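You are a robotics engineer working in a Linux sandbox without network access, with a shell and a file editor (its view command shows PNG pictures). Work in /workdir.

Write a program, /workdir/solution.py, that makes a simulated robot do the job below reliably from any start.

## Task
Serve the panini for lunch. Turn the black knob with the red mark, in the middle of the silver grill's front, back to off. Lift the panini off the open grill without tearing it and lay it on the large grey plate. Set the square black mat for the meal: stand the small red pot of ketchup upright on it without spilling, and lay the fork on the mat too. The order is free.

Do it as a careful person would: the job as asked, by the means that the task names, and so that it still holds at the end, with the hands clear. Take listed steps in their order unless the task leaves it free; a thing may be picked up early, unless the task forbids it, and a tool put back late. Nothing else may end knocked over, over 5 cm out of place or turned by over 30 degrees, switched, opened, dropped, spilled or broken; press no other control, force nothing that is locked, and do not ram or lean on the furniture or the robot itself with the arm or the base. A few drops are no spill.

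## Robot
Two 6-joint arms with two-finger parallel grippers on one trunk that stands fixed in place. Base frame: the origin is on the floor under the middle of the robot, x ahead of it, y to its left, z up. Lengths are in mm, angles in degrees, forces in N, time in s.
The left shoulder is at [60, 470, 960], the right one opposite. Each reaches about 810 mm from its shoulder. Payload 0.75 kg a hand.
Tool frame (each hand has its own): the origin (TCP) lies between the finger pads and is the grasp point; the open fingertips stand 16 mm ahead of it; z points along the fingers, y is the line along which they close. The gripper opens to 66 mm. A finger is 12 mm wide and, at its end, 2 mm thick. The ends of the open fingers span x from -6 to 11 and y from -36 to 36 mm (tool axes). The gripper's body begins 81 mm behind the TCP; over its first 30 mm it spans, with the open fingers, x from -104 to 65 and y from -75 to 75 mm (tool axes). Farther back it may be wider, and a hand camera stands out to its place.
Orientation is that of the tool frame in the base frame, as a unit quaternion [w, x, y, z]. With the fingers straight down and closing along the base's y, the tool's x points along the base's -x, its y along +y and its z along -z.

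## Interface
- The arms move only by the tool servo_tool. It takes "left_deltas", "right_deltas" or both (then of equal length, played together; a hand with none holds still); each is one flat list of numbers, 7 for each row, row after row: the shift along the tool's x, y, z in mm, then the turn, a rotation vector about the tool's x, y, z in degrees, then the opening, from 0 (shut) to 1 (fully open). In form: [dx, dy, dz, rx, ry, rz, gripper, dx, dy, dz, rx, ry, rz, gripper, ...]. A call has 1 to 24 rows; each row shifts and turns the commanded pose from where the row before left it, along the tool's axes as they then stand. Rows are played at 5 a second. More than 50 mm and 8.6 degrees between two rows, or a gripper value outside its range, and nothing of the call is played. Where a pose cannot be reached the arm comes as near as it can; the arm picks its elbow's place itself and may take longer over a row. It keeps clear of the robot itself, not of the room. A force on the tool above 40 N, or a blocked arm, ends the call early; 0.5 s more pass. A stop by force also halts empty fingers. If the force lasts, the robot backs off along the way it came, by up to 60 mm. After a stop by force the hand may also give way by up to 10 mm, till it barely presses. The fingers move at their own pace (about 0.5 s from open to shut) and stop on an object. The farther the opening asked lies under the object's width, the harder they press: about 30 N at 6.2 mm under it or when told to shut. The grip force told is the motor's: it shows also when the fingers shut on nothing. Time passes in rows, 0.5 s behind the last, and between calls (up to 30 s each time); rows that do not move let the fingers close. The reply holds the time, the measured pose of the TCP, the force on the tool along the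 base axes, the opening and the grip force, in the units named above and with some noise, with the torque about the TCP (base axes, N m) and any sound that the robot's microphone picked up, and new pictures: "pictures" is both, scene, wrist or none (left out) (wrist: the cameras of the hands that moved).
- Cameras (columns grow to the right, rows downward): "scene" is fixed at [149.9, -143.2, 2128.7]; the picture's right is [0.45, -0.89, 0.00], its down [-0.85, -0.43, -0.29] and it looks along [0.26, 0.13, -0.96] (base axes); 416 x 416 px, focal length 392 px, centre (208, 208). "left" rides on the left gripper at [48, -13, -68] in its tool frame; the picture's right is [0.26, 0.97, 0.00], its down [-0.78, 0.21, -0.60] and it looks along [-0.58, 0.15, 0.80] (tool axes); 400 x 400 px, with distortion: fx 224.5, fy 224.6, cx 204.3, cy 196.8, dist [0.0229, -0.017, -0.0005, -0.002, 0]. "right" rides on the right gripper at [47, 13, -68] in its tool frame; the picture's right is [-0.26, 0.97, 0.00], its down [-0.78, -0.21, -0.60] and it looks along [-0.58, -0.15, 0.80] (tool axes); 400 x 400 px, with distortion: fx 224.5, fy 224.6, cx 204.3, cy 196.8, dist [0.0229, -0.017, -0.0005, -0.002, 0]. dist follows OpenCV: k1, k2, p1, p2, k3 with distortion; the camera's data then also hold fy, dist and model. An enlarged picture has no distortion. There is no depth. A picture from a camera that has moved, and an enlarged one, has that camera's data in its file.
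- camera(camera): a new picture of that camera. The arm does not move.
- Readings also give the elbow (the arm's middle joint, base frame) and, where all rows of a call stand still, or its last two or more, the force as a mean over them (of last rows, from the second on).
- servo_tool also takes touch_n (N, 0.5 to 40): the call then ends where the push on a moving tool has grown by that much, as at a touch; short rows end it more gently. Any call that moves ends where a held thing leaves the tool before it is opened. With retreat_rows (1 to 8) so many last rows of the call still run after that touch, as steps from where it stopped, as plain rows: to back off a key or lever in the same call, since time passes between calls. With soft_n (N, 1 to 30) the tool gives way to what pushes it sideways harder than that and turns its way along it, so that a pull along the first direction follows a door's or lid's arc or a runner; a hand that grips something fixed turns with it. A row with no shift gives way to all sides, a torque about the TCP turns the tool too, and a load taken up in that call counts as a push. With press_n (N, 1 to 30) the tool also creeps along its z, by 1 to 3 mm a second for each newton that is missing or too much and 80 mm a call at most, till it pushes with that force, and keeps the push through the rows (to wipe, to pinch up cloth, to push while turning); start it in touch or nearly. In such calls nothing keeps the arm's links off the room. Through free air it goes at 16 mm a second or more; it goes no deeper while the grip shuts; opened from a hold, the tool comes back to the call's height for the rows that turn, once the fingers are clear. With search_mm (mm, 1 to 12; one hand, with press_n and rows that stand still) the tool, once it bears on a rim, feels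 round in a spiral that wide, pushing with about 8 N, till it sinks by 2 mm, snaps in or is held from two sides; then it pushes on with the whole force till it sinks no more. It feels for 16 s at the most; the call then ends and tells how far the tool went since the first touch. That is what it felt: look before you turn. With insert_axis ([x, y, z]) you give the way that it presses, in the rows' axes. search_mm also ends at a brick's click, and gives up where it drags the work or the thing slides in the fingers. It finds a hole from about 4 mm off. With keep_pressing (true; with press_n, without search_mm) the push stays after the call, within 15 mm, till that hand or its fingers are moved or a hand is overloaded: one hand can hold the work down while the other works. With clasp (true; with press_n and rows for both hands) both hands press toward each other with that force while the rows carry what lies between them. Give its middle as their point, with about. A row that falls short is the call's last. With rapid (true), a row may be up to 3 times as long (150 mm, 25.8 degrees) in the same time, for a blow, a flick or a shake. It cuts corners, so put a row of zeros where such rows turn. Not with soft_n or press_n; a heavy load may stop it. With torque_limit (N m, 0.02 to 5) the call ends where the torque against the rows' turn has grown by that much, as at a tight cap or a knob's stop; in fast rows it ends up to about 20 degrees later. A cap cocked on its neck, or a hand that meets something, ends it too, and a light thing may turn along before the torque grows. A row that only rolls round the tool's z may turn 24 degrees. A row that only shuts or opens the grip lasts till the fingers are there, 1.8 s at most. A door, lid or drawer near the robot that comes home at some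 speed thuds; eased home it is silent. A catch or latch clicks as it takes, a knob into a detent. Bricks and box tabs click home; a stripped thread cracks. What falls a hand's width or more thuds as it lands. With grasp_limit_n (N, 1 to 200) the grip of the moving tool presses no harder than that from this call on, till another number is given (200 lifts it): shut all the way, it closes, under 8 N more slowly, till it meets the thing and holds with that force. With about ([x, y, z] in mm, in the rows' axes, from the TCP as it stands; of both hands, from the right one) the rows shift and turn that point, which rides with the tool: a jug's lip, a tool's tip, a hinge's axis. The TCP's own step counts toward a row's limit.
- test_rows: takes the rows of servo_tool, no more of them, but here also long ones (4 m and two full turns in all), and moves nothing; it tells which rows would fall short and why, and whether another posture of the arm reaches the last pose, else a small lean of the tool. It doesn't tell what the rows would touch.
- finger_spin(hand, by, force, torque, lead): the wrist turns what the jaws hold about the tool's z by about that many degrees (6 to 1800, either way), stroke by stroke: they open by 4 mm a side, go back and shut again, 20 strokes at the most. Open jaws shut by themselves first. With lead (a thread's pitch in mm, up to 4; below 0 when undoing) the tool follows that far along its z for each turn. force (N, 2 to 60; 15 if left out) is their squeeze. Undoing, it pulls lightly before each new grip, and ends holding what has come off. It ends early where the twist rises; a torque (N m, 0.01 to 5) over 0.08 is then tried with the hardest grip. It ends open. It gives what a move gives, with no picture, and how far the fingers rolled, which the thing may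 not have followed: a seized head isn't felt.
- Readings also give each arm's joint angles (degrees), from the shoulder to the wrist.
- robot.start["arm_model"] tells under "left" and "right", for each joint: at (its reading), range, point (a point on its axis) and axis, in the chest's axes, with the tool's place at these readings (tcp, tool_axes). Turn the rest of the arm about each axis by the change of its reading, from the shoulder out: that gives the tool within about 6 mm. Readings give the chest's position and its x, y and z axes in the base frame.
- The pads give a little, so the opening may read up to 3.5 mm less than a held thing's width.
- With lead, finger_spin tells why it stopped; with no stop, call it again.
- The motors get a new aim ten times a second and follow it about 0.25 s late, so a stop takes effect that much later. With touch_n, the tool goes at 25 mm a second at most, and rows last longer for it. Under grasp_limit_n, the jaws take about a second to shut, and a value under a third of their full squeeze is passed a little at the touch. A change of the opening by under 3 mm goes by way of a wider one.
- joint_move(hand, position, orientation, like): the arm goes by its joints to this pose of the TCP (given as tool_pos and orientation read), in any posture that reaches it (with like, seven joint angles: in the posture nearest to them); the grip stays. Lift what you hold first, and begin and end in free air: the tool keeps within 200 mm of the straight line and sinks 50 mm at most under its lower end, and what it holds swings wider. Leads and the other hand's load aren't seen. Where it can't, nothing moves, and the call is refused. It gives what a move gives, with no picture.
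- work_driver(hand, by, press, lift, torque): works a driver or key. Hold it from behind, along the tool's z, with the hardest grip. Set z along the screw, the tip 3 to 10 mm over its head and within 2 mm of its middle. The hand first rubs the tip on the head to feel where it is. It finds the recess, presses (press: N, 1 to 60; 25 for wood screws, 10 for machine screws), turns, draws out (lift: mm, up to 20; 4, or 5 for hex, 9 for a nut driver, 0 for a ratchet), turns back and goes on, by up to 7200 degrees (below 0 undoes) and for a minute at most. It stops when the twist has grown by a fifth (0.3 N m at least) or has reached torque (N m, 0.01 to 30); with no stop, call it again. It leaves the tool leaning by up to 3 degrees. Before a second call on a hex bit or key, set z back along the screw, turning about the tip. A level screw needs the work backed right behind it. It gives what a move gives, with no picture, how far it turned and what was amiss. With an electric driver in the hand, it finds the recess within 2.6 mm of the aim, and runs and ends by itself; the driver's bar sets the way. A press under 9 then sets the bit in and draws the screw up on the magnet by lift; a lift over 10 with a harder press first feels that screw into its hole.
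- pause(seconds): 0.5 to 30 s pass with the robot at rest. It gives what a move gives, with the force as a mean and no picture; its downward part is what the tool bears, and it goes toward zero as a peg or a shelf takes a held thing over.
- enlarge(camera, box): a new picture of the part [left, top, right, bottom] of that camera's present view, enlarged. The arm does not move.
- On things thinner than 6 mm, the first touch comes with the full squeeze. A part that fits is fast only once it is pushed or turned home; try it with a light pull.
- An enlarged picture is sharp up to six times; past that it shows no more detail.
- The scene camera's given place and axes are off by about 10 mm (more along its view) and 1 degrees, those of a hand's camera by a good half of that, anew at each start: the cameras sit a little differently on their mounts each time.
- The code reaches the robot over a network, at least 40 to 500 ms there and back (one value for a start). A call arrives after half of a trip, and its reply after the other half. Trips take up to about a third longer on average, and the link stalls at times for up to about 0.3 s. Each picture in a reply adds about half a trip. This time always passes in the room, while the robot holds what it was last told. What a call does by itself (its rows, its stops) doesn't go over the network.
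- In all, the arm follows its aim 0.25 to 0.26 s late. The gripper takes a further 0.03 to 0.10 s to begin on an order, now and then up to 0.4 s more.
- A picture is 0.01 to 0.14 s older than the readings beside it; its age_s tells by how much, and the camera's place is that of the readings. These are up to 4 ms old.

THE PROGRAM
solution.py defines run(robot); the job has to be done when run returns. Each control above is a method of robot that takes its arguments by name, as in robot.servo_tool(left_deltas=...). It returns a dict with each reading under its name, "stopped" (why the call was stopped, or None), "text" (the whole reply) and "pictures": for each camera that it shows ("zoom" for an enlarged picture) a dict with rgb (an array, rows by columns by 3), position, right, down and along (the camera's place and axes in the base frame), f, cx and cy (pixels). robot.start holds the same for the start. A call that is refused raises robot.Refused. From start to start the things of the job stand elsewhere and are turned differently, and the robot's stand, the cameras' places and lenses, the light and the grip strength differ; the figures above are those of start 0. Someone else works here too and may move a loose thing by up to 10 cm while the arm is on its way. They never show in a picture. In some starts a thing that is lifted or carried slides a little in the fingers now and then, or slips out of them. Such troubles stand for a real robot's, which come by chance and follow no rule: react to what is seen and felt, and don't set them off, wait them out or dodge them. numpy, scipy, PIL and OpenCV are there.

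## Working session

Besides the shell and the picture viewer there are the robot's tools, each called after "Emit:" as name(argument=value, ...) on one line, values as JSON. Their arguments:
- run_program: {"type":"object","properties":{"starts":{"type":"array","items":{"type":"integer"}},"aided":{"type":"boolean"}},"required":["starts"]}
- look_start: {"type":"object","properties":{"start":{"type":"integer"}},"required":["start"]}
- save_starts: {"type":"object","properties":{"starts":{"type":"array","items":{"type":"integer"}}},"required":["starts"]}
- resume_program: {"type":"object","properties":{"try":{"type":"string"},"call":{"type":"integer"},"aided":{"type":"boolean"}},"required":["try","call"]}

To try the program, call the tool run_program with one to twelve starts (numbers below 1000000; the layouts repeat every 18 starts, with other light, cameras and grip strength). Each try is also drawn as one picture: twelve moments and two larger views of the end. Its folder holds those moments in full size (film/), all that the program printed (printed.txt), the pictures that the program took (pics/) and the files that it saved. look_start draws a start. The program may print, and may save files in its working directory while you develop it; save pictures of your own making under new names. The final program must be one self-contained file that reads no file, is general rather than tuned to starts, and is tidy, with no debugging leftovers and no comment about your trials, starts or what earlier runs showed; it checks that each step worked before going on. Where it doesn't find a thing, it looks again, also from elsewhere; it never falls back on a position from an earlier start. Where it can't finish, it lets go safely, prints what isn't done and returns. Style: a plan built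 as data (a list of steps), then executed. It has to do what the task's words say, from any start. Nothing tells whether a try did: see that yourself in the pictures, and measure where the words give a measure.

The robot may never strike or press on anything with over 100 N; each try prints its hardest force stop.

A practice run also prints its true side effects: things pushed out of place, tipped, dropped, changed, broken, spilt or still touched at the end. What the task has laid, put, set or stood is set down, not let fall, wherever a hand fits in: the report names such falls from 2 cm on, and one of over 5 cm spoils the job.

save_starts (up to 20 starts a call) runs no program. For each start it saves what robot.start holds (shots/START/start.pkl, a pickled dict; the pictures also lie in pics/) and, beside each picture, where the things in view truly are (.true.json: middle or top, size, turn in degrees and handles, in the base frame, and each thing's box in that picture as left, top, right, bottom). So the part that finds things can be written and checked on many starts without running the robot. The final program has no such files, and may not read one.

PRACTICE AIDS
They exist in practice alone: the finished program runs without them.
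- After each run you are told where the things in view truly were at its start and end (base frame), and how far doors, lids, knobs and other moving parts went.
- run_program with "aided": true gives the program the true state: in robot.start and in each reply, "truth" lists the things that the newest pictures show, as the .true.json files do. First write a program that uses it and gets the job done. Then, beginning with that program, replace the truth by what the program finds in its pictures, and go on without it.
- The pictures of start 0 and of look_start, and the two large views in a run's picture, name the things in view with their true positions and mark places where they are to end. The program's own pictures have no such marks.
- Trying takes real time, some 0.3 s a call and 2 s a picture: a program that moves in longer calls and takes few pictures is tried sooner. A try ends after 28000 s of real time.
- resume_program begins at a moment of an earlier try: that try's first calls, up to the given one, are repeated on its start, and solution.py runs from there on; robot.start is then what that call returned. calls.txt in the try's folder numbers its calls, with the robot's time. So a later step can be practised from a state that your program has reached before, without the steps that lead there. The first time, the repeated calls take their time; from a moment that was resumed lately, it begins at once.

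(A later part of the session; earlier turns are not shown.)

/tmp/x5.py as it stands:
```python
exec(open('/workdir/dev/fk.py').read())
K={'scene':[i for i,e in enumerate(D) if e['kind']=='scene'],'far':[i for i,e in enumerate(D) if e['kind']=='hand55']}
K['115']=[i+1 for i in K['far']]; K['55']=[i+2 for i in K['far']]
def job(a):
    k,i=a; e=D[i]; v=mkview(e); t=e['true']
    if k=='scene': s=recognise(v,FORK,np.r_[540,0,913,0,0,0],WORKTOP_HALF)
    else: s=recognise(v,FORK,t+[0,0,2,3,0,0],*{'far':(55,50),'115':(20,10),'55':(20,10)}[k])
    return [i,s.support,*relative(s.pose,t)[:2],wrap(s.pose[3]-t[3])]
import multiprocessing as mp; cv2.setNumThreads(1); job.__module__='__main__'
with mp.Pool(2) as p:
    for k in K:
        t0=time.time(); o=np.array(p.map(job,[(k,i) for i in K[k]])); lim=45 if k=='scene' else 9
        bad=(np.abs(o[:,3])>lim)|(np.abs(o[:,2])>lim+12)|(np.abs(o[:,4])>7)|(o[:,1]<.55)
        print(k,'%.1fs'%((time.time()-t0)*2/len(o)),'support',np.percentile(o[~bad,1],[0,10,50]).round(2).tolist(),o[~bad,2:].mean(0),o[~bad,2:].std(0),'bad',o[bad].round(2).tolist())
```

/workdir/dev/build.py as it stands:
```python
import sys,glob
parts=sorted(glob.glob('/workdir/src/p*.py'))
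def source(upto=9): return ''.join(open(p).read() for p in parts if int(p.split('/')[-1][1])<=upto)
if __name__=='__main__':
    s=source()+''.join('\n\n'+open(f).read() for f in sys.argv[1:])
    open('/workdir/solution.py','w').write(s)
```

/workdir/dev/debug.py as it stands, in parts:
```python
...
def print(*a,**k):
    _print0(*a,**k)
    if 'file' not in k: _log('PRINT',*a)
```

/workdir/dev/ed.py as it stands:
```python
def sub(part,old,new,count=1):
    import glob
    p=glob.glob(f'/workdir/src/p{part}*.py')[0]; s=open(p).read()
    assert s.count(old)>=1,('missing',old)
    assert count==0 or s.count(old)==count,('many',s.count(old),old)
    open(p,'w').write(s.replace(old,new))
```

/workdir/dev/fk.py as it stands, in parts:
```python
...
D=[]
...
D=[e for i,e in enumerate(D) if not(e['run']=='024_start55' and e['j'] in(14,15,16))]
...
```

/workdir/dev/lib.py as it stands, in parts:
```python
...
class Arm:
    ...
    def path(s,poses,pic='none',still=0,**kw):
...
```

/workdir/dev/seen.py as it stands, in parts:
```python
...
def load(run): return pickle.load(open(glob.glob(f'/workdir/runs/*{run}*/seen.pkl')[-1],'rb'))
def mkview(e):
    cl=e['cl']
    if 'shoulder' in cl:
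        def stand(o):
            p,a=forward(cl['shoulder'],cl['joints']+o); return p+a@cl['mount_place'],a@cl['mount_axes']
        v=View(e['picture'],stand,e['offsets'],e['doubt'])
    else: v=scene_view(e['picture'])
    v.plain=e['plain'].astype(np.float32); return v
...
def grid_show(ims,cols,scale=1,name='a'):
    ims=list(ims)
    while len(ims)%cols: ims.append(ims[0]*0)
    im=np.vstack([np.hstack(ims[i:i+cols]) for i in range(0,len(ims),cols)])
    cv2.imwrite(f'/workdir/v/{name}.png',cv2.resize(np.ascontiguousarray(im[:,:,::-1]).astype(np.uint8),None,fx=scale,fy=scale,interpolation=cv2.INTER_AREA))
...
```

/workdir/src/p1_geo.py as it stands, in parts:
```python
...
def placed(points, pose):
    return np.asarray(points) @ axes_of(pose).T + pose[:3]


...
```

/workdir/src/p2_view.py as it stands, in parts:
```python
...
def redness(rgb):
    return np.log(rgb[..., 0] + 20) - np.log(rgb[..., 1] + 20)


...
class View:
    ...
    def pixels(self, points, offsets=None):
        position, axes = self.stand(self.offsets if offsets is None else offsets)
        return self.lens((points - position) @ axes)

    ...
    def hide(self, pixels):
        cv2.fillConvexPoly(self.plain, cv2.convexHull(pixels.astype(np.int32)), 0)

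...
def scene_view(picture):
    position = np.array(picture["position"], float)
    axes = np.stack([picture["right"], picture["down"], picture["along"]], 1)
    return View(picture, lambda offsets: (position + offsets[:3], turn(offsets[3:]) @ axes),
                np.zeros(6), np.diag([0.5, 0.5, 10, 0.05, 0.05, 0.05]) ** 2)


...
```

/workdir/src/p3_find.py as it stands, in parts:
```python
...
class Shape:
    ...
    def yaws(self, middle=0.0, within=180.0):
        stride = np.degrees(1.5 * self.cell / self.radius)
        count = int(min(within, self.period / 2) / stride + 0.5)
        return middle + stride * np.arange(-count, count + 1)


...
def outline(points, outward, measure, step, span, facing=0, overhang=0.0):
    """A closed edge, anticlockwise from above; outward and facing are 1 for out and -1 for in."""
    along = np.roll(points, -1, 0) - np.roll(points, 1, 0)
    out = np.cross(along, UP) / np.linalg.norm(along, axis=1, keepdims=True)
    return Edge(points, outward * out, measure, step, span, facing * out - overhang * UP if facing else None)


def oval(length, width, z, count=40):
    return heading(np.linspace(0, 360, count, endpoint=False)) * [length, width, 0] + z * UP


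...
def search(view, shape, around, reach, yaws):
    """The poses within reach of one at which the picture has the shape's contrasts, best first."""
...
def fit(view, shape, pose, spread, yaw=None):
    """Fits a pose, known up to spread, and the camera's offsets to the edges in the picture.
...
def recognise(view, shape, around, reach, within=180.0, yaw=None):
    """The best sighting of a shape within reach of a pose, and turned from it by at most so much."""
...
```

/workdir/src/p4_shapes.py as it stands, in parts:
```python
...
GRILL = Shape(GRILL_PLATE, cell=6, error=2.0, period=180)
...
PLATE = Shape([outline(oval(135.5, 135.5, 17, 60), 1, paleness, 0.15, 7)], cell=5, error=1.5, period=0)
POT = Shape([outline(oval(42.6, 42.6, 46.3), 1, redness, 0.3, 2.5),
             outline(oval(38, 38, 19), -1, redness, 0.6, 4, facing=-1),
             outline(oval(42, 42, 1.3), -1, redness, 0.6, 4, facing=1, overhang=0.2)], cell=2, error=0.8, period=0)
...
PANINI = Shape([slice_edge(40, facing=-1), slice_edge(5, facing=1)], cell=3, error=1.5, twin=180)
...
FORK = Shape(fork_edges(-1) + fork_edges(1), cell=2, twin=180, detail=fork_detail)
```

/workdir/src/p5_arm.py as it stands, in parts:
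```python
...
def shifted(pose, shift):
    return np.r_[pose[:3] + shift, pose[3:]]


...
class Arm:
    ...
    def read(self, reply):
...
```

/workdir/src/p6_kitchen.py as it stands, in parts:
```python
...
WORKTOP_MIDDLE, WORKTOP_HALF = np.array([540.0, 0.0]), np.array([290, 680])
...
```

```bash
cd /workdir && ls runs/022_start45/pics | head -30 | tr '\n' ' '; ls runs/022_start45/pics | wc -l; cat runs/022_start45/pics/$(ls runs/022_start45/pics | grep zoom.json | head -1); echo; head -c 1500 runs/022_start45/printed.txt; head -20 runs/022_start45/calls.txt | cut -c1-150; cat shots/3/pics/*scene.true.json | head -c 2500
```

```text
0

The panini is served.
1 3.5 s servo_tool
2 5.8 s servo_tool
3 6.2 s camera
4 6.8 s enlarge
5 7.4 s enlarge
6 8.0 s enlarge
7 8.6 s enlarge
8 9.1 s enlarge
9 9.7 s enlarge
10 10.3 s enlarge
11 10.9 s enlarge
12 11.5 s enlarge
13 21.0 s servo_tool
14 22.1 s joint_move
15 23.4 s pause
16 23.8 s camera
17 26.5 s servo_tool
18 27.9 s pause
19 28.3 s camera
20 30.5 s servo_tool
{"time_s": 0.0, "things": [{"name": "function dial", "centre": [622.0, -298.0, 957.0], "handles": [[619.0, -298.0, 958.0]], "moves": "turns", "axis": [0.98, 0.0, -0.17], "pivot": [631.0, -298.0, 956.0], "now": 80.5, "shut_open": [0.0, 80.0], "box": [316, 219, 326, 228]}, {"name": "panini", "centre": [718.0, -368.0, 1024.0], "corners": [[773.0, -400.0, 1037.0], [702.0, -302.0, 1010.0], [659.0, -338.0, 1011.0], [730.0, -434.0, 1037.0]], "top_z": 1044.0, "box": [334, 200, 383, 231]}, {"name": "dinner plate", "centre": [394.0, -169.0, 922.0], "size": [270.0, 266.0, 25.0], "yaw": 84.0, "tilt": 0, "foot_top_z": [910.0, 935.0], "box": [218, 212, 290, 285]}, {"name": "ramekin", "centre": [320.0, 214.0, 933.0], "size": [90.0, 88.0, 46.0], "yaw": -1.0, "tilt": 0, "foot_top_z":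 [910.0, 956.0], "box": [150, 185, 175, 210]}, {"name": "table mat", "top": [586.0, 177.0, 916.0], "size": [240.0, 232.0], "yaw": 4.0}, {"name": "fork", "centre": [500.0, 475.0, 921.0], "size": [195.0, 25.0, 22.0], "yaw": 37.0, "tilt": 0, "foot_top_z": [910.0, 932.0], "handles": [[478.0, 459.0, 917.0]], "box": [140, 97, 148, 146]}, {"name": "plastic board", "centre": [500.0, 700.0, 915.0], "size": [380.0, 260.0, 11.0], "yaw": 0.0, "tilt": 0, "foot_top_z": [910.0, 921.0], "box": [47, 36, 155, 136]}]}ls: cannot access 'runs/022_start45/pics': No such file or directory
ls: cannot access 'runs/022_start45/pics': No such file or directory
ls: cannot access 'runs/022_start45/pics': No such file or directory
cat: runs/022_start45/pics/: No such file or directory
```

```bash
cd /workdir && for d in runs/02*; do echo -n "$d:$(ls $d/pics 2>/dev/null | wc -l) "; done; echo; df -h /workdir | tail -1; ls runs/023_start58/pics | head -8; grep -n "" runs/023_start59/log.txt | sed -n '1,400p' | grep -E "FORK|put_on|close_in|PRINT|STOP|let_go" | cut -c1-190 | head -70
```

```text
runs/020_start21:0 runs/021_start36:0 runs/021_start37:0 runs/021_start38:0 runs/021_start40:0 runs/021_start41:0 runs/021_start42:0 runs/022_start43:0 runs/022_start44:0 runs/022_start45:0 runs/022_start46:0 runs/022_start47:0 runs/022_start48:0 runs/022_start49:0 runs/022_start50:0 runs/022_start51:0 runs/022_start52:0 runs/022_start53:0 runs/022_start57:0 runs/023_start40:162 runs/023_start45:204 runs/023_start54:160 runs/023_start55:186 runs/023_start56:160 runs/023_start57:160 runs/023_start58:270 runs/023_start59:210 runs/024_start45:64 runs/024_start55:182 runs/024_start56:190 runs/024_start57:186 runs/024_start58:190 runs/024_start59:190 runs/025_start55:0 runs/026_start55:0 
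/dev/vda        252G  3.0G   79G   4% /
000_left.json
000_left.png
000_right.json
000_right.png
000_scene.json
000_scene.png
003_scene.json
003_scene.png
8: 12   4.5    SEE#5 FORK scene 0.89 [ 352.   552.   910.  -145.2] from [540.   0. 910.   0.] offs [0. 0. 0. 0. 0. 0.] 21.8s
44: 58  82.8    SEE#17 FORK scene 0.89 [ 352.   552.   910.  -145.2] from [540.   0. 910.   0.] offs [0. 0. 0. 0. 0. 0.] 16.4s
83:106 169.7    SEE#34 FORK scene 0.89 [ 352.   552.   910.  -145.2] from [540.   0. 910.   0.] offs [0. 0. 0. 0. 0. 0.] 10.9s
84:107 191.0 l put_on_mat:1098 [ 467.  325. 1160.  -20.   70.    0.] off [ 0.2  2.5 -0.1] w 66.1/66 g 0.0 F [-14.   5. -10.] 
86:111 197.4 l close_in:1082 [ 209.  507. 1093.   14.   70.    0.] off [ 0.6 -0.9 -1.1] w 66.1/66 g 0.0 F [ 7. -1.  8.] 
87:113 198.7    SEE#36 FORK hand 0.96 [ 350.8  533.7  910.  -149.6] from [ 355.  544.  910. -145.] offs [-0.9  0.1  0.4  2.5 -0.1  1.5] 0.4s
88:114 201.6 l close_in:1087 [ 268.  485. 1021.   30.   65.    0.] off [-1.4 -0.1 -1.2] w 66.1/66 g 0.1 F [-2.  3.  8.] 
89:116 202.9    SEE#37 FORK hand 0.99 [ 360.8  533.7  910.  -149.6] from [ 351.  534.  910. -150.] offs [-0.8  0.1  0.4  2.4 -0.1  1.4] 0.3s
90:117 205.3 l close_in:1087 [302. 499. 972.  30.  65.   0.] off [-2.7  0.6 -2. ] w 66.1/66 g 0.1 F [-1. -1.  7.] 
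91:119 206.6    SEE#38 FORK hand 0.05 [ 373.3  531.4  910.  -146.6] from [ 353.  529.  910. -150.] offs [-0.8  0.1  0.4  2.3 -0.1  1.3] 0.3s
92:119 206.6 PRINT lay the fork on the mat: the left hand does not see the fork where it was
93:120 209.0 l let_go:1156 [302. 499. 972.  30.  65.   0.] off [-2.6  1.3 -4.5] w 66.1/66 g 0.0 F [-4.  0.  5.] 
94:121 210.8 l let_go:1157 [ 284.  489. 1017.   30.   65.    0.] off [-0.4 -0.  -1.6] w 66.1/66 g 0.0 F [ 4.  1. -8.] 
95:122 212.6 l let_go:1158 [ 284.  489. 1100.   30.   65.    0.] off [ 0.1 -0.7 -1.3] w 66.1/66 g 0.0 F [-8.  0. -9.] 
102:133 214.7    SEE#44 FORK scene 0.73 [332.  478.  910.   29.6] from [540.   0. 910.   0.] offs [0. 0. 0. 0. 0. 0.] 15.5s
103:134 233.4 l close_in:1082 [ 185.  470. 1093.   -0.   70.    0.] off [-0.  -0.1 -1.4] w 66.1/66 g 0.0 F [6. 3. 8.] 
104:136 234.7    SEE#45 FORK hand 0.72 [346.8 461.7 910.   38.5] from [335. 470. 910.  30.] offs [-0.8  0.1  0.3  2.2 -0.1  1.3] 0.3s
105:137 238.3 l close_in:1087 [ 250.  385. 1021.   39.   65.    0.] off [-2.6 -2.2  1.9] w 66.1/66 g 0.0 F [-0.  2.  6.] 
106:139 239.6    SEE#46 FORK hand 0.70 [354.8 461.7 910.   34.1] from [347. 462. 910.  39.] offs [-0.7  0.1  0.3  2.1 -0.1  1.2] 0.2s
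107:140 241.9 l close_in:1087 [277. 409. 972.  34.  65.   0.] off [-2.5 -0.7 -0. ] w 66.1/66 g 0.0 F [-2. -0.  6.] 
108:142 243.2    SEE#47 FORK hand 0.66 [355.9 455.8 910.   31.1] from [350. 458. 910.  34.] offs [-0.7  0.1  0.3  2.  -0.1  1.2] 0.1s
109:143 245.2 l put_on_mat:1105 [325. 437. 963.  31.  65.   0.] off [-0.1 -1.8 -0.1] w 44.2/44 g 0.1 F [-11.   2.  -2.] 
110:144 247.2 l put_on_mat:1106 [339. 446. 927.  31.  65.   0.] off [-1.2 -0.5  1. ] w 43.8/44 g 0.1 F [-5. -3. 15.] 
111:145 248.3 STOP stopped in row 1 (left hand): the force on the tool passed its limit at 40 N (the readings are from after the stop); the commanded pose is now the measured one
112:145 248.3 l put_on_mat:1107 [339. 446. 927.  31.  65.   0.] off [-1.4  1.6  1.3] w 25.7/0 g 0.0 F [-5.  1.  2.] stopped in row 1 (left hand): the force on the tool passed its limit at 40
113:145 248.3 PRINT lay the fork on the mat: the fingers have not got the fork
114:146 249.8 l let_go:1155 [338. 447. 925.  32.  65.   1.] off [ 2.  -1.5  3. ] w 5.8/0 g 19.8 F [1. 1. 6.] 
115:147 251.2 l let_go:1156 [338. 447. 925.  32.  65.   1.] off [ 2.1 -1.7  2.9] w 25.8/26 g 0.1 F [-4.  2.  3.] 
116:148 253.1 l let_go:1157 [320. 436. 970.  32.  65.   1.] off [ 2.1 -2.6  3.5] w 25.8/26 g 0.1 F [  3.   0. -10.] 
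117:149 255.3 l let_go:1158 [ 320.  436. 1100.   32.   65.    1.] off [ 0.5 -3.3  3.1] w 25.8/26 g 0.1 F [-8.  2. -9.] 
124:160 257.7    SEE#53 FORK scene 0.80 [336.  466.  910.   26.7] from [540.   0. 910.   0.] offs [0. 0. 0. 0. 0. 0.] 15.6s
125:161 277.5 l close_in:1082 [ 189.  464. 1093.   -3.   70.    0.] off [-0.2 -1.9  0.8] w 65.6/66 g 0.0 F [5. 2. 9.] 
126:164 279.8    SEE#54 FORK hand 0.72 [356.8 451.7 910.   35.5] from [339. 458. 910.  27.] offs [-0.7  0.1  0.3  1.9 -0.1  1.1] 0.4s
127:165 282.9 l close_in:1087 [ 256.  380. 1021.   36.   65.    0.] off [-0.6 -0.   0.3] w 65.6/66 g 0.0 F [-1. -0.  6.] 
128:167 284.2    SEE#55 FORK hand 0.69 [360.8 451.7 910.   32.6] from [357. 452. 910.  36.] offs [-0.6  0.1  0.3  1.9 -0.1  1.1] 0.2s
129:168 286.1 l close_in:1087 [284. 403. 972.  33.  65.   0.] off [-1.   0.5  1. ] w 65.6/66 g 0.0 F [-2. -1.  8.] 
130:170 287.4    SEE#56 FORK hand 0.62 [360.1 443.8 910.   31.1] from [358. 450. 910.  33.] offs [-0.6  0.1  0.3  1.8 -0.1  1.1] 0.2s
131:171 289.3 l put_on_mat:1105 [334. 428. 963.  31.  65.   0.] off [-0.9  0.1 -0.8] w 44.2/44 g 0.0 F [-11.   2.  -2.] 
132:172 291.3 l put_on_mat:1106 [348. 437. 927.  31.  65.   0.] off [-1.2 -1.4  1.2] w 43.5/44 g 0.1 F [-5. -2. 14.] 
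133:173 292.7 l put_on_mat:1107 [348. 437. 927.  31.  65.   0.] off [ 0.2 -0.3  0.9] w 6.1/0 g 20.1 F [-2. -3. 12.] 
135:175 294.9 l put_on_mat:1115 [348. 437. 955.  31.  65.   0.] off [-0.7  0.8 -1.9] w 6.0/0 g 19.6 F [  3.   0. -11.] 
136:176 298.8 STOP stopped in row 15 (left hand): the held thing left the tool; the commanded pose is now the measured one
137:176 298.8 l put_on_mat:1116 [584. 339. 955.   8.  65.   0.] off [-63.4  25.5  -8.3] w 0.1/0 g 15.2 F [18. -6. -0.] stopped in row 15 (left hand): the held thing left the tool; the comman
138:176 298.8 PRINT lay the fork on the mat: the left arm was stopped: stopped in row 15 (left hand): the held thing left the tool; the commanded pose is now the measured one
139:177 300.0 l let_go:1156 [521. 364. 946.  14.  66.   1.] off [-1.3  1.5  2.3] w 19.9/20 g 0.1 F [17. -5. -2.] 
140:178 301.8 l let_go:1157 [501. 360. 992.  14.  66.   1.] off [-4.7 -0.1 11.4] w 19.9/20 g 0.0 F [ 1.  1. -9.] 
141:179 303.8 l let_go:1158 [ 501.  360. 1100.   14.   66.    1.] off [-8.6  0.  10.1] w 19.9/20 g 0.0 F [-12.   6.  -9.] 
148:190 307.0    SEE#63 FORK scene 0.73 [806.  614.  910.  -84.4] from [540.   0. 910.   0.] offs [0. 0. 0. 0. 0. 0.] 4.6s
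149:191 322.7 l close_in:1082 [ 232.  346. 1093.  -36.   70.    0.] off [-10.    1.7   6.4] w 65.8/66 g 0.1 F [ 2. -0.  7.] 
151:195 327.4 l close_in:1087 [ 249.  294. 1055.  -40.   70.    0.] off [-0.8  3.1 -1.4] w 65.8/66 g 0.1 F [1. 2. 7.] 
153:198 330.5 l close_in:1087 [ 273.  273. 1002.  -40.   70.    0.] off [-0.8  2.2 -0.5] w 65.8/66 g 0.0 F [-0.  0.  7.] 
155:201 333.5 l put_on_mat:1105 [296. 252. 992. -40.  70.   0.] off [-0.2  2.3  0.3] w 35.7/36 g 0.0 F [-9.  7. -2.] 
156:202 335.3 l put_on_mat:1106 [307. 243. 954. -40.  70.   0.] off [-0.3  1.5 -0.1] w 35.7/36 g 0.0 F [-1. -2.  8.] 
157:203 336.7 l put_on_mat:1107 [307. 243. 954. -40.  70.   0.] off [ 0.9  1.7 -0.5] w 5.8/0 g 19.5 F [ 2. -1.  7.] 
159:205 338.9 l put_on_mat:1115 [307. 243. 982. -40.  70.   0.] off [ 0.2  1.  -3.3] w 5.1/0 g 19.8 F [  1.  -4. -12.] 
160:206 342.9 l put_on_mat:1116 [537. 259. 982. -47.  70.   0.] off [-1.5  0.8 -0.6] w 4.6/0 g 19.5 F [-19.   5.  -8.] 
162:208 344.5 l put_on_mat:1115 [537. 259. 982. -47.  70.   0.] off [-0.5  0.9 -1.2] w 4.6/0 g 19.6 F [-17.   5.  -7.] 
163:209 345.5 l put_on_mat:1116 [537. 259. 982. -47.  70.   0.] off [-0.3  0.9 -1.2] w 4.6/0 g 20.0 F [-16.   5.  -6.] 
164:210 347.1 l put_on_mat:1117 [537. 259. 959. -47.  70.   0.] off [-0.1  0.5  2.6] w 4.7/0 g 19.9 F [ 4. -2.  8.] 
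165:211 348.5 l put_on_mat:1118 [537. 259. 959. -47.  70.   0.] off [-0.4  0.6  1. ] w 22.4/23 g 0.1 F [ 2. -1.  6.] 
166:212 350.1 l put_on_mat:1119 [ 527.  270. 1002.  -47.   70.    0.] off [ 0.4  0.7 -1.1] w 22.4/23 g 0.0 F [ 1. -2. -8.] 
167:213 351.4 l put_on_mat:1120 [ 527.  270. 1052.  -47.   70.    0.] off [1.4 2.2 0.9] w 22.4/23 g 0.0 F [ 1.  0. -8.] 
174:224 355.4    SEE#74 FORK scene 0.72 [806.  614.  910.  -84.4] from [540.   0. 910.   0.] offs [0. 0. 0. 0. 0. 0.] 5.4s
175:224 355.4 PRINT lay the fork on the mat: the fork is out of reach
176:224 355.4 PRINT lay the fork on the mat: the fork is out of reach
177:224 355.4 PRINT lay the fork on the mat: the fork is out of reach
178:224 355.4 PRINT Not done: lay the fork on the mat
```

```bash
cd /workdir && cat > dev/sc.py <<'EOF'
# scene mosaics with rough truth, from runs with seen.pkl and from data.pkl
import sys; __name__='m'
exec(open('/workdir/dev/seen.py').read())
M=[]
for f in sorted(glob.glob('/workdir/runs/01[89]*/data.pkl')):
    d=pickle.load(open(f,'rb')); M.append(dict(run=f.split('/')[-2],picture=d['mosaic'],plain=None))
for f in sorted(glob.glob('/workdir/runs/*/seen.pkl')):
    S=[e for e in pickle.load(open(f,'rb')) if e['shape']=='POT' and len(e['picture']['rgb'])>1000]
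    for e in (S[:1]+S[-1:] if len(S)>1 else S): M.append(dict(run=f.split('/')[-2],picture=e['picture'],plain=e['plain']))
def sview(m,hide=True):
    v=scene_view(m['picture'])
    if hide and m['plain'] is not None: v.plain=m['plain'].astype(np.float32)
    return v
EOF
cat > /tmp/p1.py <<'EOF'
exec(open('/workdir/dev/sc.py').read())
ims=[]
for i,m in enumerate(M):
    v=sview(m); pk=search(v,POT,np.r_[540,0,910,0,0,0],WORKTOP_HALF,[0])[:4]
    fs=[fit(v,POT,p,[30,30,1,0,.3,.3]).support for s,p in pk]
    print(i,m['run'],pk[0][1][:2],' '.join('%.2f/%.2f'%(s,f) for (s,p),f in zip(pk,fs)))
    u,w=v.pixels(pk[0][1][:3]+[0,0,20]).astype(int); ims.append(cv2.resize(v.picture['rgb'][w-65:w+65,u-65:u+65],(150,150)))
grid_show(ims,8)
EOF
python /tmp/p1.py
```

```text
0 018_start18 [320.  86.] 0.65/0.82 0.17/0.28 0.16/0.16 0.12/0.00
1 018_start33 [ 388. -118.] 0.81/1.00 0.20/0.32 0.10/0.14 0.09/0.00
2 019_start19 [368. 176.] 0.82/0.95 0.16/0.33 0.14/0.16 0.13/0.19
3 019_start23 [320. 290.] 0.60/0.89 0.17/0.20 0.13/0.00 0.12/0.00
4 019_start24 [274. 254.] 0.52/0.90 0.13/0.31 0.11/0.00 0.11/0.00
5 019_start25 [324.  92.] 0.81/0.96 0.25/0.32 0.17/0.12 0.13/0.16
6 019_start29 [378. 206.] 0.69/0.84 0.14/0.23 0.11/0.00 0.11/0.00
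7 019_start32 [348. 172.] 0.28/0.82 0.20/0.31 0.18/0.19 0.15/0.14
8 023_start40 [348. 224.] 0.17/0.62 0.15/0.00 0.14/0.13 0.11/0.00
9 023_start40 [590. 266.] 0.97/0.98 0.15/0.00 0.14/0.15 0.13/0.26
10 023_start45 [354. 648.] 0.18/0.16 0.14/0.00 0.13/0.00 0.13/0.00
11 023_start45 [520. 192.] 0.92/1.00 0.18/0.16 0.15/0.25 0.14/0.00
12 023_start54 [346.  92.] 0.94/1.00 0.19/0.17 0.14/0.14 0.12/0.00
13 023_start54 [528. 126.] 0.93/1.00 0.19/0.16 0.14/0.14 0.13/0.00
14 023_start55 [372. 158.] 0.75/0.92 0.15/0.00 0.15/0.14 0.14/0.00
15 023_start55 [560. 160.] 0.97/1.00 0.15/0.00 0.15/0.00 0.14/0.00
16 023_start56 [342. 108.] 0.42/0.80 0.14/0.00 0.12/0.10 0.11/0.00
17 023_start56 [534.  62.] 0.87/0.98 0.13/0.00 0.13/0.27 0.11/0.09
18 023_start57 [326. 228.] 0.60/0.92 0.14/0.15 0.13/0.13 0.11/0.00
19 023_start57 [582. 150.] 0.71/0.99 0.15/0.17 0.13/0.13 0.12/0.19
20 023_start58 [362. 244.] 0.45/0.82 0.17/0.14 0.15/0.19 0.14/0.00
21 023_start58 [530. 290.] 0.74/0.83 0.22/0.32 0.17/0.14 0.17/0.22
22 023_start59 [332. 286.] 0.59/0.91 0.21/0.30 0.12/0.00 0.10/0.00
23 023_start59 [568. 308.] 0.82/1.00 0.20/0.34 0.15/0.24 0.15/0.21
```

View /workdir/v/a.png

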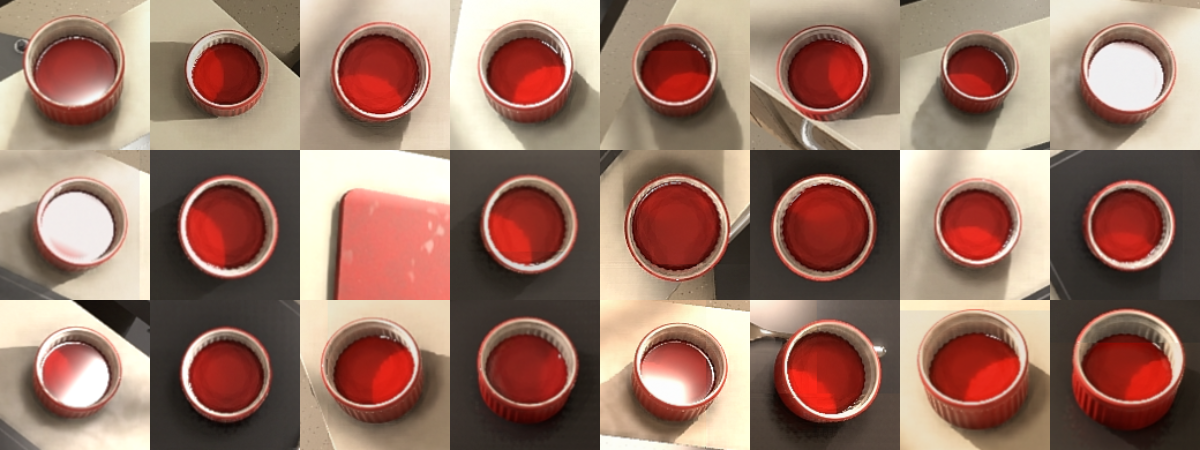

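```bash
cd /workdir && cat > /tmp/e.py <<'EOF'
import sys; sys.path.insert(0,'/workdir/dev')
from ed import sub
sub(2,'''def warmth(rgb):''','''def sauciness(rgb):
    """High on ketchup, also where it mirrors a lamp."""
    return np.maximum(redness(rgb), (rgb[..., 2] - 180) / 60)


def warmth(rgb):''')
sub(4,"outline(oval(38, 38, 19), -1, redness, 0.6, 4, facing=-1)","outline(oval(38, 38, 19), -1, sauciness, 0.6, 4, facing=-1)")
EOF
python /tmp/e.py; python /tmp/p1.py
```

```text
0 018_start18 [318.  86.] 0.65/0.82 0.23/0.16 0.23/0.00 0.19/0.12
1 018_start33 [ 388. -118.] 0.81/1.00 0.20/0.32 0.10/0.14 0.09/0.00
2 019_start19 [368. 176.] 0.81/0.95 0.18/0.00 0.17/0.12 0.16/0.33
3 019_start23 [320. 290.] 0.60/0.88 0.24/0.12 0.23/0.00 0.21/0.13
4 019_start24 [274. 254.] 0.52/0.90 0.13/0.31 0.13/0.00 0.12/0.00
5 019_start25 [324.  92.] 0.81/0.96 0.25/0.32 0.17/0.12 0.15/0.00
6 019_start29 [378. 206.] 0.69/0.84 0.14/0.23 0.14/0.12 0.14/0.00
7 019_start32 [348. 172.] 0.57/0.82 0.20/0.31 0.18/0.19 0.17/0.12
8 023_start40 [350. 226.] 0.42/0.60 0.19/0.11 0.18/0.13 0.18/0.12
9 023_start40 [590. 266.] 0.97/0.98 0.18/0.11 0.17/0.00 0.15/0.00
10 023_start45 [308. 210.] 0.35/0.76 0.19/0.00 0.18/0.09 0.15/0.00
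11 023_start45 [520. 192.] 0.92/1.00 0.17/0.09 0.17/0.00 0.15/0.25
12 023_start54 [346.  92.] 0.94/1.00 0.19/0.17 0.14/0.00 0.14/0.14
13 023_start54 [528. 126.] 0.93/1.00 0.19/0.16 0.14/0.00 0.14/0.14
14 023_start55 [372. 158.] 0.71/0.90 0.24/0.11 0.21/0.00 0.20/0.00
15 023_start55 [560. 160.] 0.97/1.00 0.21/0.00 0.21/0.00 0.19/0.00
16 023_start56 [342. 108.] 0.35/0.86 0.22/0.11 0.21/0.16 0.19/0.00
17 023_start56 [534.  62.] 0.80/0.98 0.19/0.00 0.18/0.15 0.16/0.00
18 023_start57 [326. 228.] 0.60/0.92 0.14/0.15 0.13/0.13 0.12/0.00
19 023_start57 [582. 150.] 0.71/0.99 0.15/0.17 0.13/0.13 0.12/0.00
20 023_start58 [362. 244.] 0.46/0.89 0.20/0.15 0.19/0.19 0.18/0.12
21 023_start58 [530. 290.] 0.74/0.83 0.22/0.32 0.18/0.11 0.17/0.14
22 023_start59 [332. 286.] 0.59/0.91 0.15/0.28 0.14/0.00 0.12/0.00
23 023_start59 [568. 308.] 0.82/1.00 0.15/0.24 0.15/0.21 0.12/0.00
```

```bash
cd /workdir && cat > /tmp/p2.py <<'EOF'
exec(open('/workdir/dev/sc.py').read())
ims=[]
for i,m in enumerate(M):
    v=sview(m,False); out=[]
    for z in (1004,917):
        pk=search(v,PANINI,np.r_[540,0,z,0,0,0],WORKTOP_HALF,PANINI.yaws())[:3]
        fs=[max(fit(v,PANINI,p+[0,0,0,t,0,0],[30,30,1,10,.3,.3]).support for t in (0,180)) for s,p in pk]
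        out.append('%s '%pk[0][1][:2]+' '.join('%.2f/%.2f'%(s,f) for (s,p),f in zip(pk,fs)))
    print(i,m['run'][4:],' | '.join(out))
    u,w=np.clip(v.pixels(pk[0][1][:3]+[0,0,20]).astype(int),110,1130); ims.append(cv2.resize(v.picture['rgb'][w-110:w+110,u-110:u+110],(150,150)))
grid_show(ims,8)
EOF
python /tmp/p2.py
```

```text
0 start18 [ 747. -363.] 0.79/0.81 0.60/0.60 0.49/0.48 | [ 768. -408.] 0.57/0.65 0.55/0.56 0.52/0.48
1 start33 [ 786. -510.] 0.96/0.96 0.51/0.40 0.45/0.35 | [ 804. -570.] 0.78/0.90 0.51/0.40 0.48/0.40
2 start19 [ 705. -420.] 0.79/1.00 0.55/0.46 0.55/0.38 | [ 717. -429.] 0.72/0.48 0.55/0.40 0.54/0.44
3 start23 [ 708. -300.] 0.86/0.96 0.51/0.40 0.51/0.42 | [ 729. -297.] 0.71/0.67 0.52/0.46 0.51/0.40
4 start24 [ 696. -342.] 0.85/0.94 0.49/0.48 0.47/0.33 | [ 723. -372.] 0.68/0.83 0.48/0.38 0.48/0.48
5 start25 [ 762. -369.] 0.92/0.94 0.51/0.48 0.49/0.46 | [ 822. -384.] 0.80/0.85 0.51/0.50 0.50/0.48
6 start29 [ 783. -312.] 0.87/0.94 0.45/0.56 0.44/0.54 | [ 774. -318.] 0.73/0.94 0.47/0.42 0.44/0.35
7 start32 [ 726. -378.] 0.79/1.00 0.54/0.23 0.49/0.46 | [ 738. -426.] 0.68/0.90 0.55/0.42 0.47/0.27
8 start40 [ 708. -309.] 0.97/0.96 0.53/0.35 0.51/0.38 | [ 717. -357.] 0.82/0.94 0.54/0.44 0.47/0.40
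9 start40 [ 387. -132.] 0.75/0.56 0.53/0.44 0.52/0.38 | [ 372. -159.] 1.00/0.94 0.57/0.46 0.54/0.44
10 start45 [ 708. -309.] 0.72/0.54 0.52/0.23 0.47/0.35 | [ 723. -339.] 0.59/0.75 0.51/0.42 0.45/0.38
11 start45 [ 417. -120.] 0.84/0.65 0.53/0.40 0.52/0.40 | [ 399. -138.] 0.97/0.94 0.57/0.48 0.51/0.40
12 start54 [ 762. -369.] 1.00/0.98 0.56/0.48 0.52/0.40 | [ 795. -402.] 0.76/0.75 0.58/0.58 0.51/0.40
13 start54 [ 411. -201.] 1.00/0.75 0.53/0.42 0.52/0.35 | [ 408. -225.] 0.99/0.88 0.57/0.46 0.52/0.44
14 start55 [ 699. -435.] 0.60/1.00 0.56/0.48 0.56/0.35 | [375. 522.] 0.57/0.40 0.57/0.46 0.55/0.69
15 start55 [ 411. -129.] 1.00/0.79 0.56/0.38 0.54/0.46 | [ 408. -138.] 0.97/0.92 0.57/0.46 0.57/0.42
16 start56 [ 735. -477.] 0.93/0.98 0.52/0.25 0.51/0.56 | [ 741. -543.] 0.81/0.94 0.52/0.40 0.48/0.65
17 start56 [ 417. -255.] 0.90/0.67 0.52/0.29 0.51/0.46 | [ 393. -291.] 1.00/0.96 1.00/0.96 1.00/0.96
18 start57 [ 732. -369.] 0.78/0.92 0.53/0.42 0.51/0.42 | [ 780. -396.] 0.64/0.75 0.51/0.46 0.51/0.50
19 start57 [ 408. -171.] 0.99/0.92 0.55/0.46 0.55/0.46 | [ 414. -165.] 0.99/1.00 0.57/0.44 0.52/0.44
20 start58 [ 723. -294.] 0.88/0.94 0.60/0.39 0.56/0.54 | [ 714. -321.] 0.81/0.73 0.60/0.43 0.60/0.46
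21 start58 [ 450. -117.] 0.66/0.58 0.60/0.29 0.54/0.46 | [ 423. -138.] 0.99/0.94 0.60/0.37 0.57/0.42
22 start59 [ 729. -303.] 0.83/0.94 0.53/0.35 0.50/0.38 | [ 750. -291.] 0.70/0.69 0.53/0.42 0.52/0.38
23 start59 [ 408. -120.] 0.80/0.71 0.55/0.50 0.53/0.50 | [408. -99.] 0.99/0.92 0.55/0.46 0.55/0.52
```

View /workdir/v/a.png

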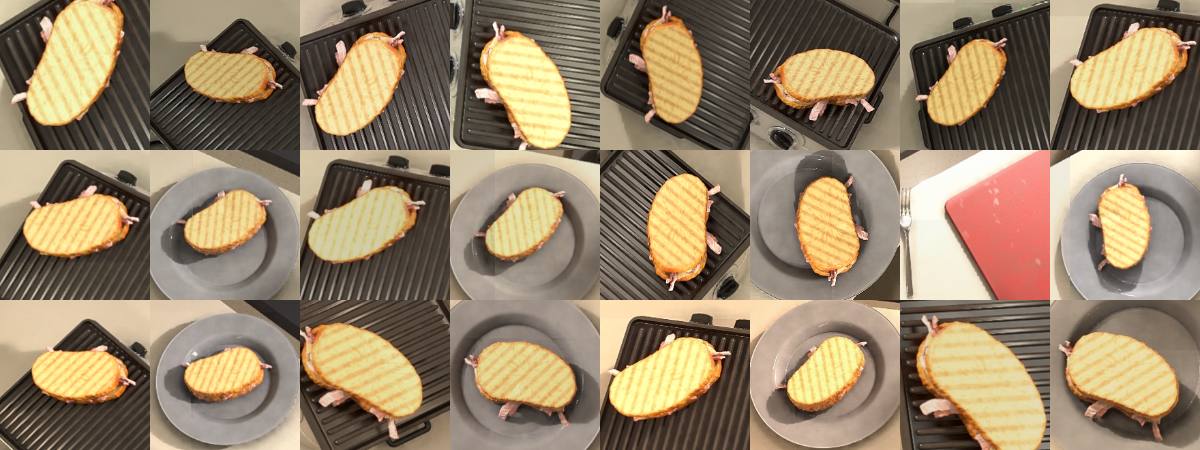

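```bash
cd /workdir && cat > /tmp/p3.py <<'EOF'
exec(open('/workdir/dev/sc.py').read())
for i,m in enumerate(M):
    v=sview(m,False); out=[]
    g=recognise(v,GRILL,np.r_[540,0,1004,0,0,0],WORKTOP_HALF,45); p=recognise(v,PLATE,np.r_[540,0,917,0,0,0],WORKTOP_HALF)
    for b in (g,p):
        s=recognise(v,PANINI,b.pose*[1,1,1,1,0,0],120); out.append('%.2f %s'%(s.support,(s.pose-b.pose)[:2]))
    print(i,m['run'][4:],'%.2f %.2f'%(g.support,p.support),' | '.join(out))
EOF
python /tmp/p3.py
cat > /tmp/low.py <<'EOF'
import glob,re,collections,sys
R=collections.defaultdict(list)
for f in sorted(glob.glob(f'/workdir/runs/{sys.argv[1]}*/log.txt')):
    prev=''
    for l in open(f):
        if m:=re.search(r' [lr] (\w+):\d+ \[',l): prev=m[1]
        elif m:=re.search(r'SEE#\d+ (\w+) (\w+) ([\d.]+)',l): R[m[1],m[2],prev if m[2]=='hand' or prev in('serve_panini','put_on_mat') else ''].append(float(m[3]))
for k,v in sorted(R.items()): v=sorted(v); print(*k,len(v),v[:8],'median',v[len(v)//2])
EOF
python /tmp/low.py '02[0-3]'
```

```text
0 start18 0.98 0.95 0.85 [-36.2 -67.3] | 0.17 [-120.   78.]
1 start33 0.94 0.95 0.96 [-32.9 -69.2] | 0.15 [-120. -120.]
2 start19 0.93 0.87 1.00 [-45.5 -53.5] | 0.16 [-120.  120.]
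3 start23 0.84 1.00 0.96 [-32.5 -60.6] | 0.18 [-120. -120.]
4 start24 0.98 0.98 0.94 [-46.8 -57.4] | 0.25 [-116.   102.7]
5 start25 0.98 0.98 0.85 [-23.9 -78.1] | 0.15 [-111.  -81.]
6 start29 0.78 0.97 0.94 [-33.  -60.6] | 0.20 [-105.   63.]
7 start32 0.98 0.92 1.00 [-35.7 -52.4] | 0.27 [-118.9   13.8]
8 start40 0.92 0.97 0.96 [-34.2 -67.5] | 0.25 [-110.9 -126.5]
9 start40 0.98 0.97 0.15 [102. -48.] | 0.94 [-30.6 -12. ]
10 start45 0.94 1.00 0.98 [-41.7 -49.6] | 0.16 [-117.  -24.]
11 start45 1.00 1.00 0.13 [102. -48.] | 0.96 [-24.5 -14.2]
12 start54 0.95 0.95 0.98 [-39.3 -57.3] | 0.25 [-82.2 128.5]
13 start54 1.00 0.92 0.25 [104.1 -22.6] | 0.88 [-25.   -2.5]
14 start55 0.98 1.00 0.98 [-33.9 -66.1] | 0.16 [-120.  120.]
15 start55 1.00 0.97 0.15 [108.  87.] | 0.92 [-33.2  -9.7]
16 start56 0.97 0.98 0.98 [-36.9 -68. ] | 0.27 [ -97.2 -121.5]
17 start56 1.00 0.98 0.18 [78. 18.] | 0.96 [ -0.6 -12.8]
18 start57 0.98 0.92 0.92 [-56.9 -65.9] | 0.19 [-96.  87.]
19 start57 0.86 0.92 0.00 [ 99. 105.] | 1.00 [14.9 -0.8]
20 start58 0.94 0.87 0.94 [-31.5 -65.7] | 0.29 [ -84.4 -121.5]
21 start58 0.94 0.95 0.31 [ 36.7 108. ] | 0.94 [ 6.8 -4.4]
22 start59 1.00 0.93 0.94 [-32.2 -64. ] | 0.27 [-116.2  -78.1]
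23 start59 1.00 0.90 0.14 [ -87. -111.] | 0.92 [-19.7  -9.7]
FORK hand close_in 125 [0.05, 0.39, 0.4, 0.4, 0.41, 0.42, 0.42, 0.47] median 0.77
FORK scene  156 [0.68, 0.68, 0.68, 0.68, 0.68, 0.68, 0.69, 0.72] median 0.96
GRILL scene  27 [0.88, 0.91, 0.91, 0.92, 0.92, 0.94, 0.94, 0.94] median 0.95
GRILL_FRONT hand face_grill 32 [0.8, 0.81, 0.81, 0.82, 0.82, 0.83, 0.83, 0.84] median 0.85
GRILL_FRONT hand look_at_panini 98 [0.61, 0.72, 0.72, 0.73, 0.73, 0.73, 0.75, 0.75] median 0.86
GRILL_FRONT hand read_knob 101 [0.62, 0.8, 0.8, 0.82, 0.83, 0.83, 0.83, 0.83] median 0.89
GRILL_FRONT hand serve_panini 27 [0.53, 0.56, 0.6, 0.6, 0.61, 0.62, 0.68, 0.68] median 0.78
GRILL_FRONT hand turn_knob_off 60 [0.52, 0.55, 0.71, 0.72, 0.73, 0.74, 0.75, 0.75] median 0.84
MAT hand put_on_mat 28 [0.89, 0.89, 0.93, 0.95, 0.95, 0.98, 0.98, 0.98] median 1.0
MAT scene  156 [0.75, 0.75, 0.75, 0.89, 0.89, 0.89, 0.89, 0.89] median 1.0
MAT scene put_on_mat 109 [0.81, 0.81, 0.83, 0.83, 0.83, 0.84, 0.86, 0.86] median 0.97
PANINI hand hunt 52 [0.0, 0.0, 0.0, 0.0, 0.0, 0.0, 0.0, 0.0] median 0.33
PANINI hand look_at_panini 98 [0.85, 0.88, 0.88, 0.88, 0.88, 0.88, 0.88, 0.88] median 0.94
PANINI scene  249 [0.48, 0.5, 0.52, 0.52, 0.52, 0.54, 0.54, 0.56] median 0.92
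PLATE hand serve_panini 33 [0.74, 0.82, 0.85, 0.85, 0.86, 0.86, 0.87, 0.89] median 0.94
PLATE scene  156 [0.85, 0.85, 0.87, 0.87, 0.87, 0.87, 0.87, 0.87] median 0.97
PLATE scene serve_panini 72 [0.32, 0.77, 0.77, 0.77, 0.78, 0.8, 0.8, 0.8] median 0.88
POT hand close_in 84 [0.57, 0.62, 0.63, 0.64, 0.64, 0.65, 0.65, 0.66] median 0.75
POT hand hunt 15 [0.01, 0.02, 0.06, 0.07, 0.08, 0.1, 0.1, 0.1] median 0.1
POT scene  156 [0.17, 0.17, 0.17, 0.17, 0.17, 0.17, 0.17, 0.17] median 0.94
```

```bash
cd /workdir && for f in runs/02[0-3]*/log.txt; do grep -A1 -E " r serve_panini.* -45\.\]|serve_panini.*10\. +-90\.\]" $f | grep GRILL_FRONT | head -1 | sed "s/.*hand/$(basename $(dirname $f) | cut -c10-)/" | tr -s ' ' | cut -c1-130; done
```

```text
21 0.60 [ 770.4 -334.6 1004.9 -6.6] from [ 751. -320. 1004. -3.] offs [-0.6 0.1 -0.3 -3.3 -0.4 -2.6] 0.2s
36 0.68 [ 805.7 -325. 1005.2 -3.4] from [ 797. -309. 1004. -1.] offs [-0. 0.3 -0.7 -3.1 1. 0.3] 0.1s
37 0.61 [ 768.1 -366. 1004.5 -3.7] from [ 748. -353. 1004. -1.] offs [ 0.1 0.3 -0.7 -0.8 0.2 0.5] 0.1s
38 0.68 [ 763.2 -414.1 1005. -2.3] from [ 754. -406. 1004. -2.] offs [-0.4 0.2 -0.5 -0.9 -1.8 0.7] 0.1s
40 0.83 [ 752.9 -256.9 1004.6 -1.8] from [ 743. -240. 1004. 1.] offs [-0.5 0.1 -0.4 2. 0.2 1.2] 0.1s
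41 0.72 [ 763.7 -270.3 1004.9 -3.1] from [ 755. -257. 1004. -1.] offs [-1.6 1.1 -1.8 1.1 0.6 -2.4] 0.1s
42 0.77 [ 755.1 -268.5 1004.4 -3.5] from [ 749. -259. 1004. -2.] offs [-1.2 -0.5 0.5 1.1 -0.3 -0.1] 0.2s
43 0.56 [ 754.8 -311.9 1004.3 -2.3] from [ 750. -320. 1004. -3.] offs [-0.5 0.5 -0.5 -1.7 1.1 -0.7] 0.1s
44 0.75 [ 753.8 -304.2 1004.3 -2.1] from [ 751. -311. 1004. -3.] offs [-0.8 0.4 -0.4 0.4 0.4 -3.9] 0.1s
45 0.80 [ 756. -270.5 1004.1 -3.6] from [ 749. -256. 1004. -0.] offs [-1.2 0.3 -0.7 0.8 0.9 -1.8] 0.1s
46 0.84 [ 757.6 -308.3 1004.3 -1.8] from [ 753. -302. 1004. -1.] offs [-0.3 -0. -0.2 0.4 -0.9 0.7] 0.1s
47 0.77 [ 804. -266.5 1004.3 -2.9] from [ 794. -245. 1004. -0.] offs [-0.8 -0.2 0. 1.9 0.4 -0.5] 0.1s
48 0.85 [ 752.8 -311.2 1004.3 -2.3] from [ 746. -297. 1004. 0.] offs [-0.5 0. -0.2 0.9 0.4 3.2] 0.1s
49 0.85 [ 747.6 -243.7 1003.9 -1.4] from [ 744. -233. 1004. 2.] offs [-0.3 0.1 -0.4 3.1 0.5 1.7] 0.1s
50 0.84 [ 753.3 -309.1 1004.1 -2.8] from [ 748. -296. 1004. -0.] offs [-0.7 0.1 -0.4 1.9 0.2 1.1] 0.1s
51 0.78 [ 797.3 -461. 1004.4 -2.3] from [ 794. -453. 1004. -2.] offs [-0.4 -0.2 0.1 -0. 1.6 -0. ] 0.1s
52 0.81 [ 750.8 -300.9 1004.3 -1.1] from [ 750. -306. 1004. -2.] offs [ 0.2 0.3 -0.2 -1.8 0.9 -0.5] 0.1s
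53 0.62 [ 752.7 -364.2 1004.2 -1.6] from [ 738. -339. 1004. 0.] offs [-1.8 0.4 -0.9 5.1 2.9 -0. ] 0.1s
40 0.83 [ 751.6 -248.3 1004.2 -0.8] from [ 754. -251. 1004. -0.] offs [-0.2 -0.3 0.3 1.2 -0.6 2.1] 0.3s
45 0.82 [ 747.6 -246.1 1004. -0.6] from [ 751. -249. 1004. -0.] offs [ 0.3 -0.4 0.7 -0.5 -0. -0.9] 0.8s
54 0.84 [ 800.4 -308. 1004.2 -1.2] from [ 803. -309. 1004. -1.] offs [ 0.9 -0.2 0.3 -3.6 0.2 0.5] 0.2s
55 0.87 [ 753.4 -344.5 1004.3 -0.8] from [ 754. -346. 1004. -1.] offs [ 1.1 -0.1 0.2 -1. -1.2 0.1] 0.2s
56 0.53 [ 761.4 -396. 1004.3 -0.5] from [ 760. -397. 1004. -0.] offs [ 0.9 -0.3 0.1 -1.1 -2.2 1.7] 0.3s
57 0.79 [ 753.1 -302.6 1004.1 -0.8] from [ 756. -305. 1004. -1.] offs [ 1. -0.7 1.2 -3.6 -1.9 -4.1] 0.5s
58 0.86 [ 753. -246.7 1004.1 -0.9] from [ 756. -250. 1004. -1.] offs [-0.2 -0.1 0.2 1.1 -0.9 2.2] 0.2s
59 0.74 [ 750.6 -239.1 1004.1 0.3] from [ 755. -243. 1004. 1.] offs [ 0.6 -0.5 0.6 -0.1 -1.3 -2.1] 0.3s
```

```bash
cd /workdir && cat > /tmp/x6.py <<'EOF'
exec(open('/workdir/dev/fk.py').read())
K=[i for i,e in enumerate(D) if e['kind']=='hand55']
def job(i):
    e=D[i]; v=mkview(e); t=e['true']; out=[]
    s=recognise(v,FORK,t+[0,0,2,3,0,0],55,50); tr=s.support
    v.hide(v.pixels(placed(oval(125,30,5),t)))
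    for sh in ([90,0],[-70,0],[0,90],[0,-90]):
        s=recognise(v,FORK,shifted(t,[*sh,0]),55,50); out.append(s.support)
    h=max(recognise(v,FORK,shifted(t,[x,y,0]),100).support for x,y in ((0,0),(120,120),(120,-120)))
    return [i,tr,max(out),h]
import multiprocessing as mp; cv2.setNumThreads(1); job.__module__='__main__'
with mp.Pool(2) as p: o=np.array(p.map(job,K))
np.set_printoptions(precision=2)
for k in (1,2,3): print(np.sort(o[:,k]))
EOF
time python /tmp/x6.py
```

```text
[0.08 0.28 0.29 0.55 0.6  0.61 0.68 0.68 0.69 0.7  0.7  0.72 0.75 0.77 0.78 0.78 0.78 0.83 0.87 0.9  0.9  0.95 0.98 0.99 1.03]
[0.1  0.13 0.14 0.14 0.17 0.19 0.19 0.2  0.22 0.22 0.23 0.28 0.28 0.3  0.31 0.32 0.34 0.36 0.41 0.42 0.44 0.46 0.47 0.5  0.51]
[0.13 0.19 0.2  0.2  0.23 0.25 0.25 0.27 0.28 0.29 0.29 0.31 0.31 0.32 0.41 0.43 0.43 0.45 0.46 0.47 0.49 0.49 0.5  0.51 0.53]
real	0m33.841s
user	1m3.786s
sys	0m1.056s
```

```bash
cd /workdir && python /tmp/x5.py
```

```text
scene 5.0s support [0.68, 0.78, 0.95] [-4.5 -0.7  0.4] [12.9 13.8  1.6] bad [[13.0, 0.64, -11.76, -24.49, 172.89]]
far 0.2s support [0.55, 0.61, 0.78] [ 1.7 -0.1  1. ] [7.3 3.5 1.5] bad [[14.0, 0.08, 11.02, 59.15, 11.3], [27.0, 0.29, -3.81, -2.34, -5.3], [31.0, 0.28, -4.47, 0.19, -170.09], [56.0, 0.7, 32.92, -3.47, -5.3]]
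115 0.0s support [0.58, 0.68, 0.81] [-0.4  0.6 -0.3] [9.4 3.3 1.4] bad [[15.0, -0.15, -11.66, 19.08, -6.68], [28.0, 0.41, 2.34, -3.81, 1.62], [99.0, 0.79, 6.35, -19.89, 12.68]]
55 0.0s support [0.56, 0.63, 0.74] [-2.2  0.1 -0.1] [8.7 2.9 2.1] bad [[16.0, 0.78, -10.6, -16.96, -2.53], [29.0, 0.4, 4.51, -5.63, 1.62], [67.0, 0.27, 3.85, -1.1, 0.23]]
```

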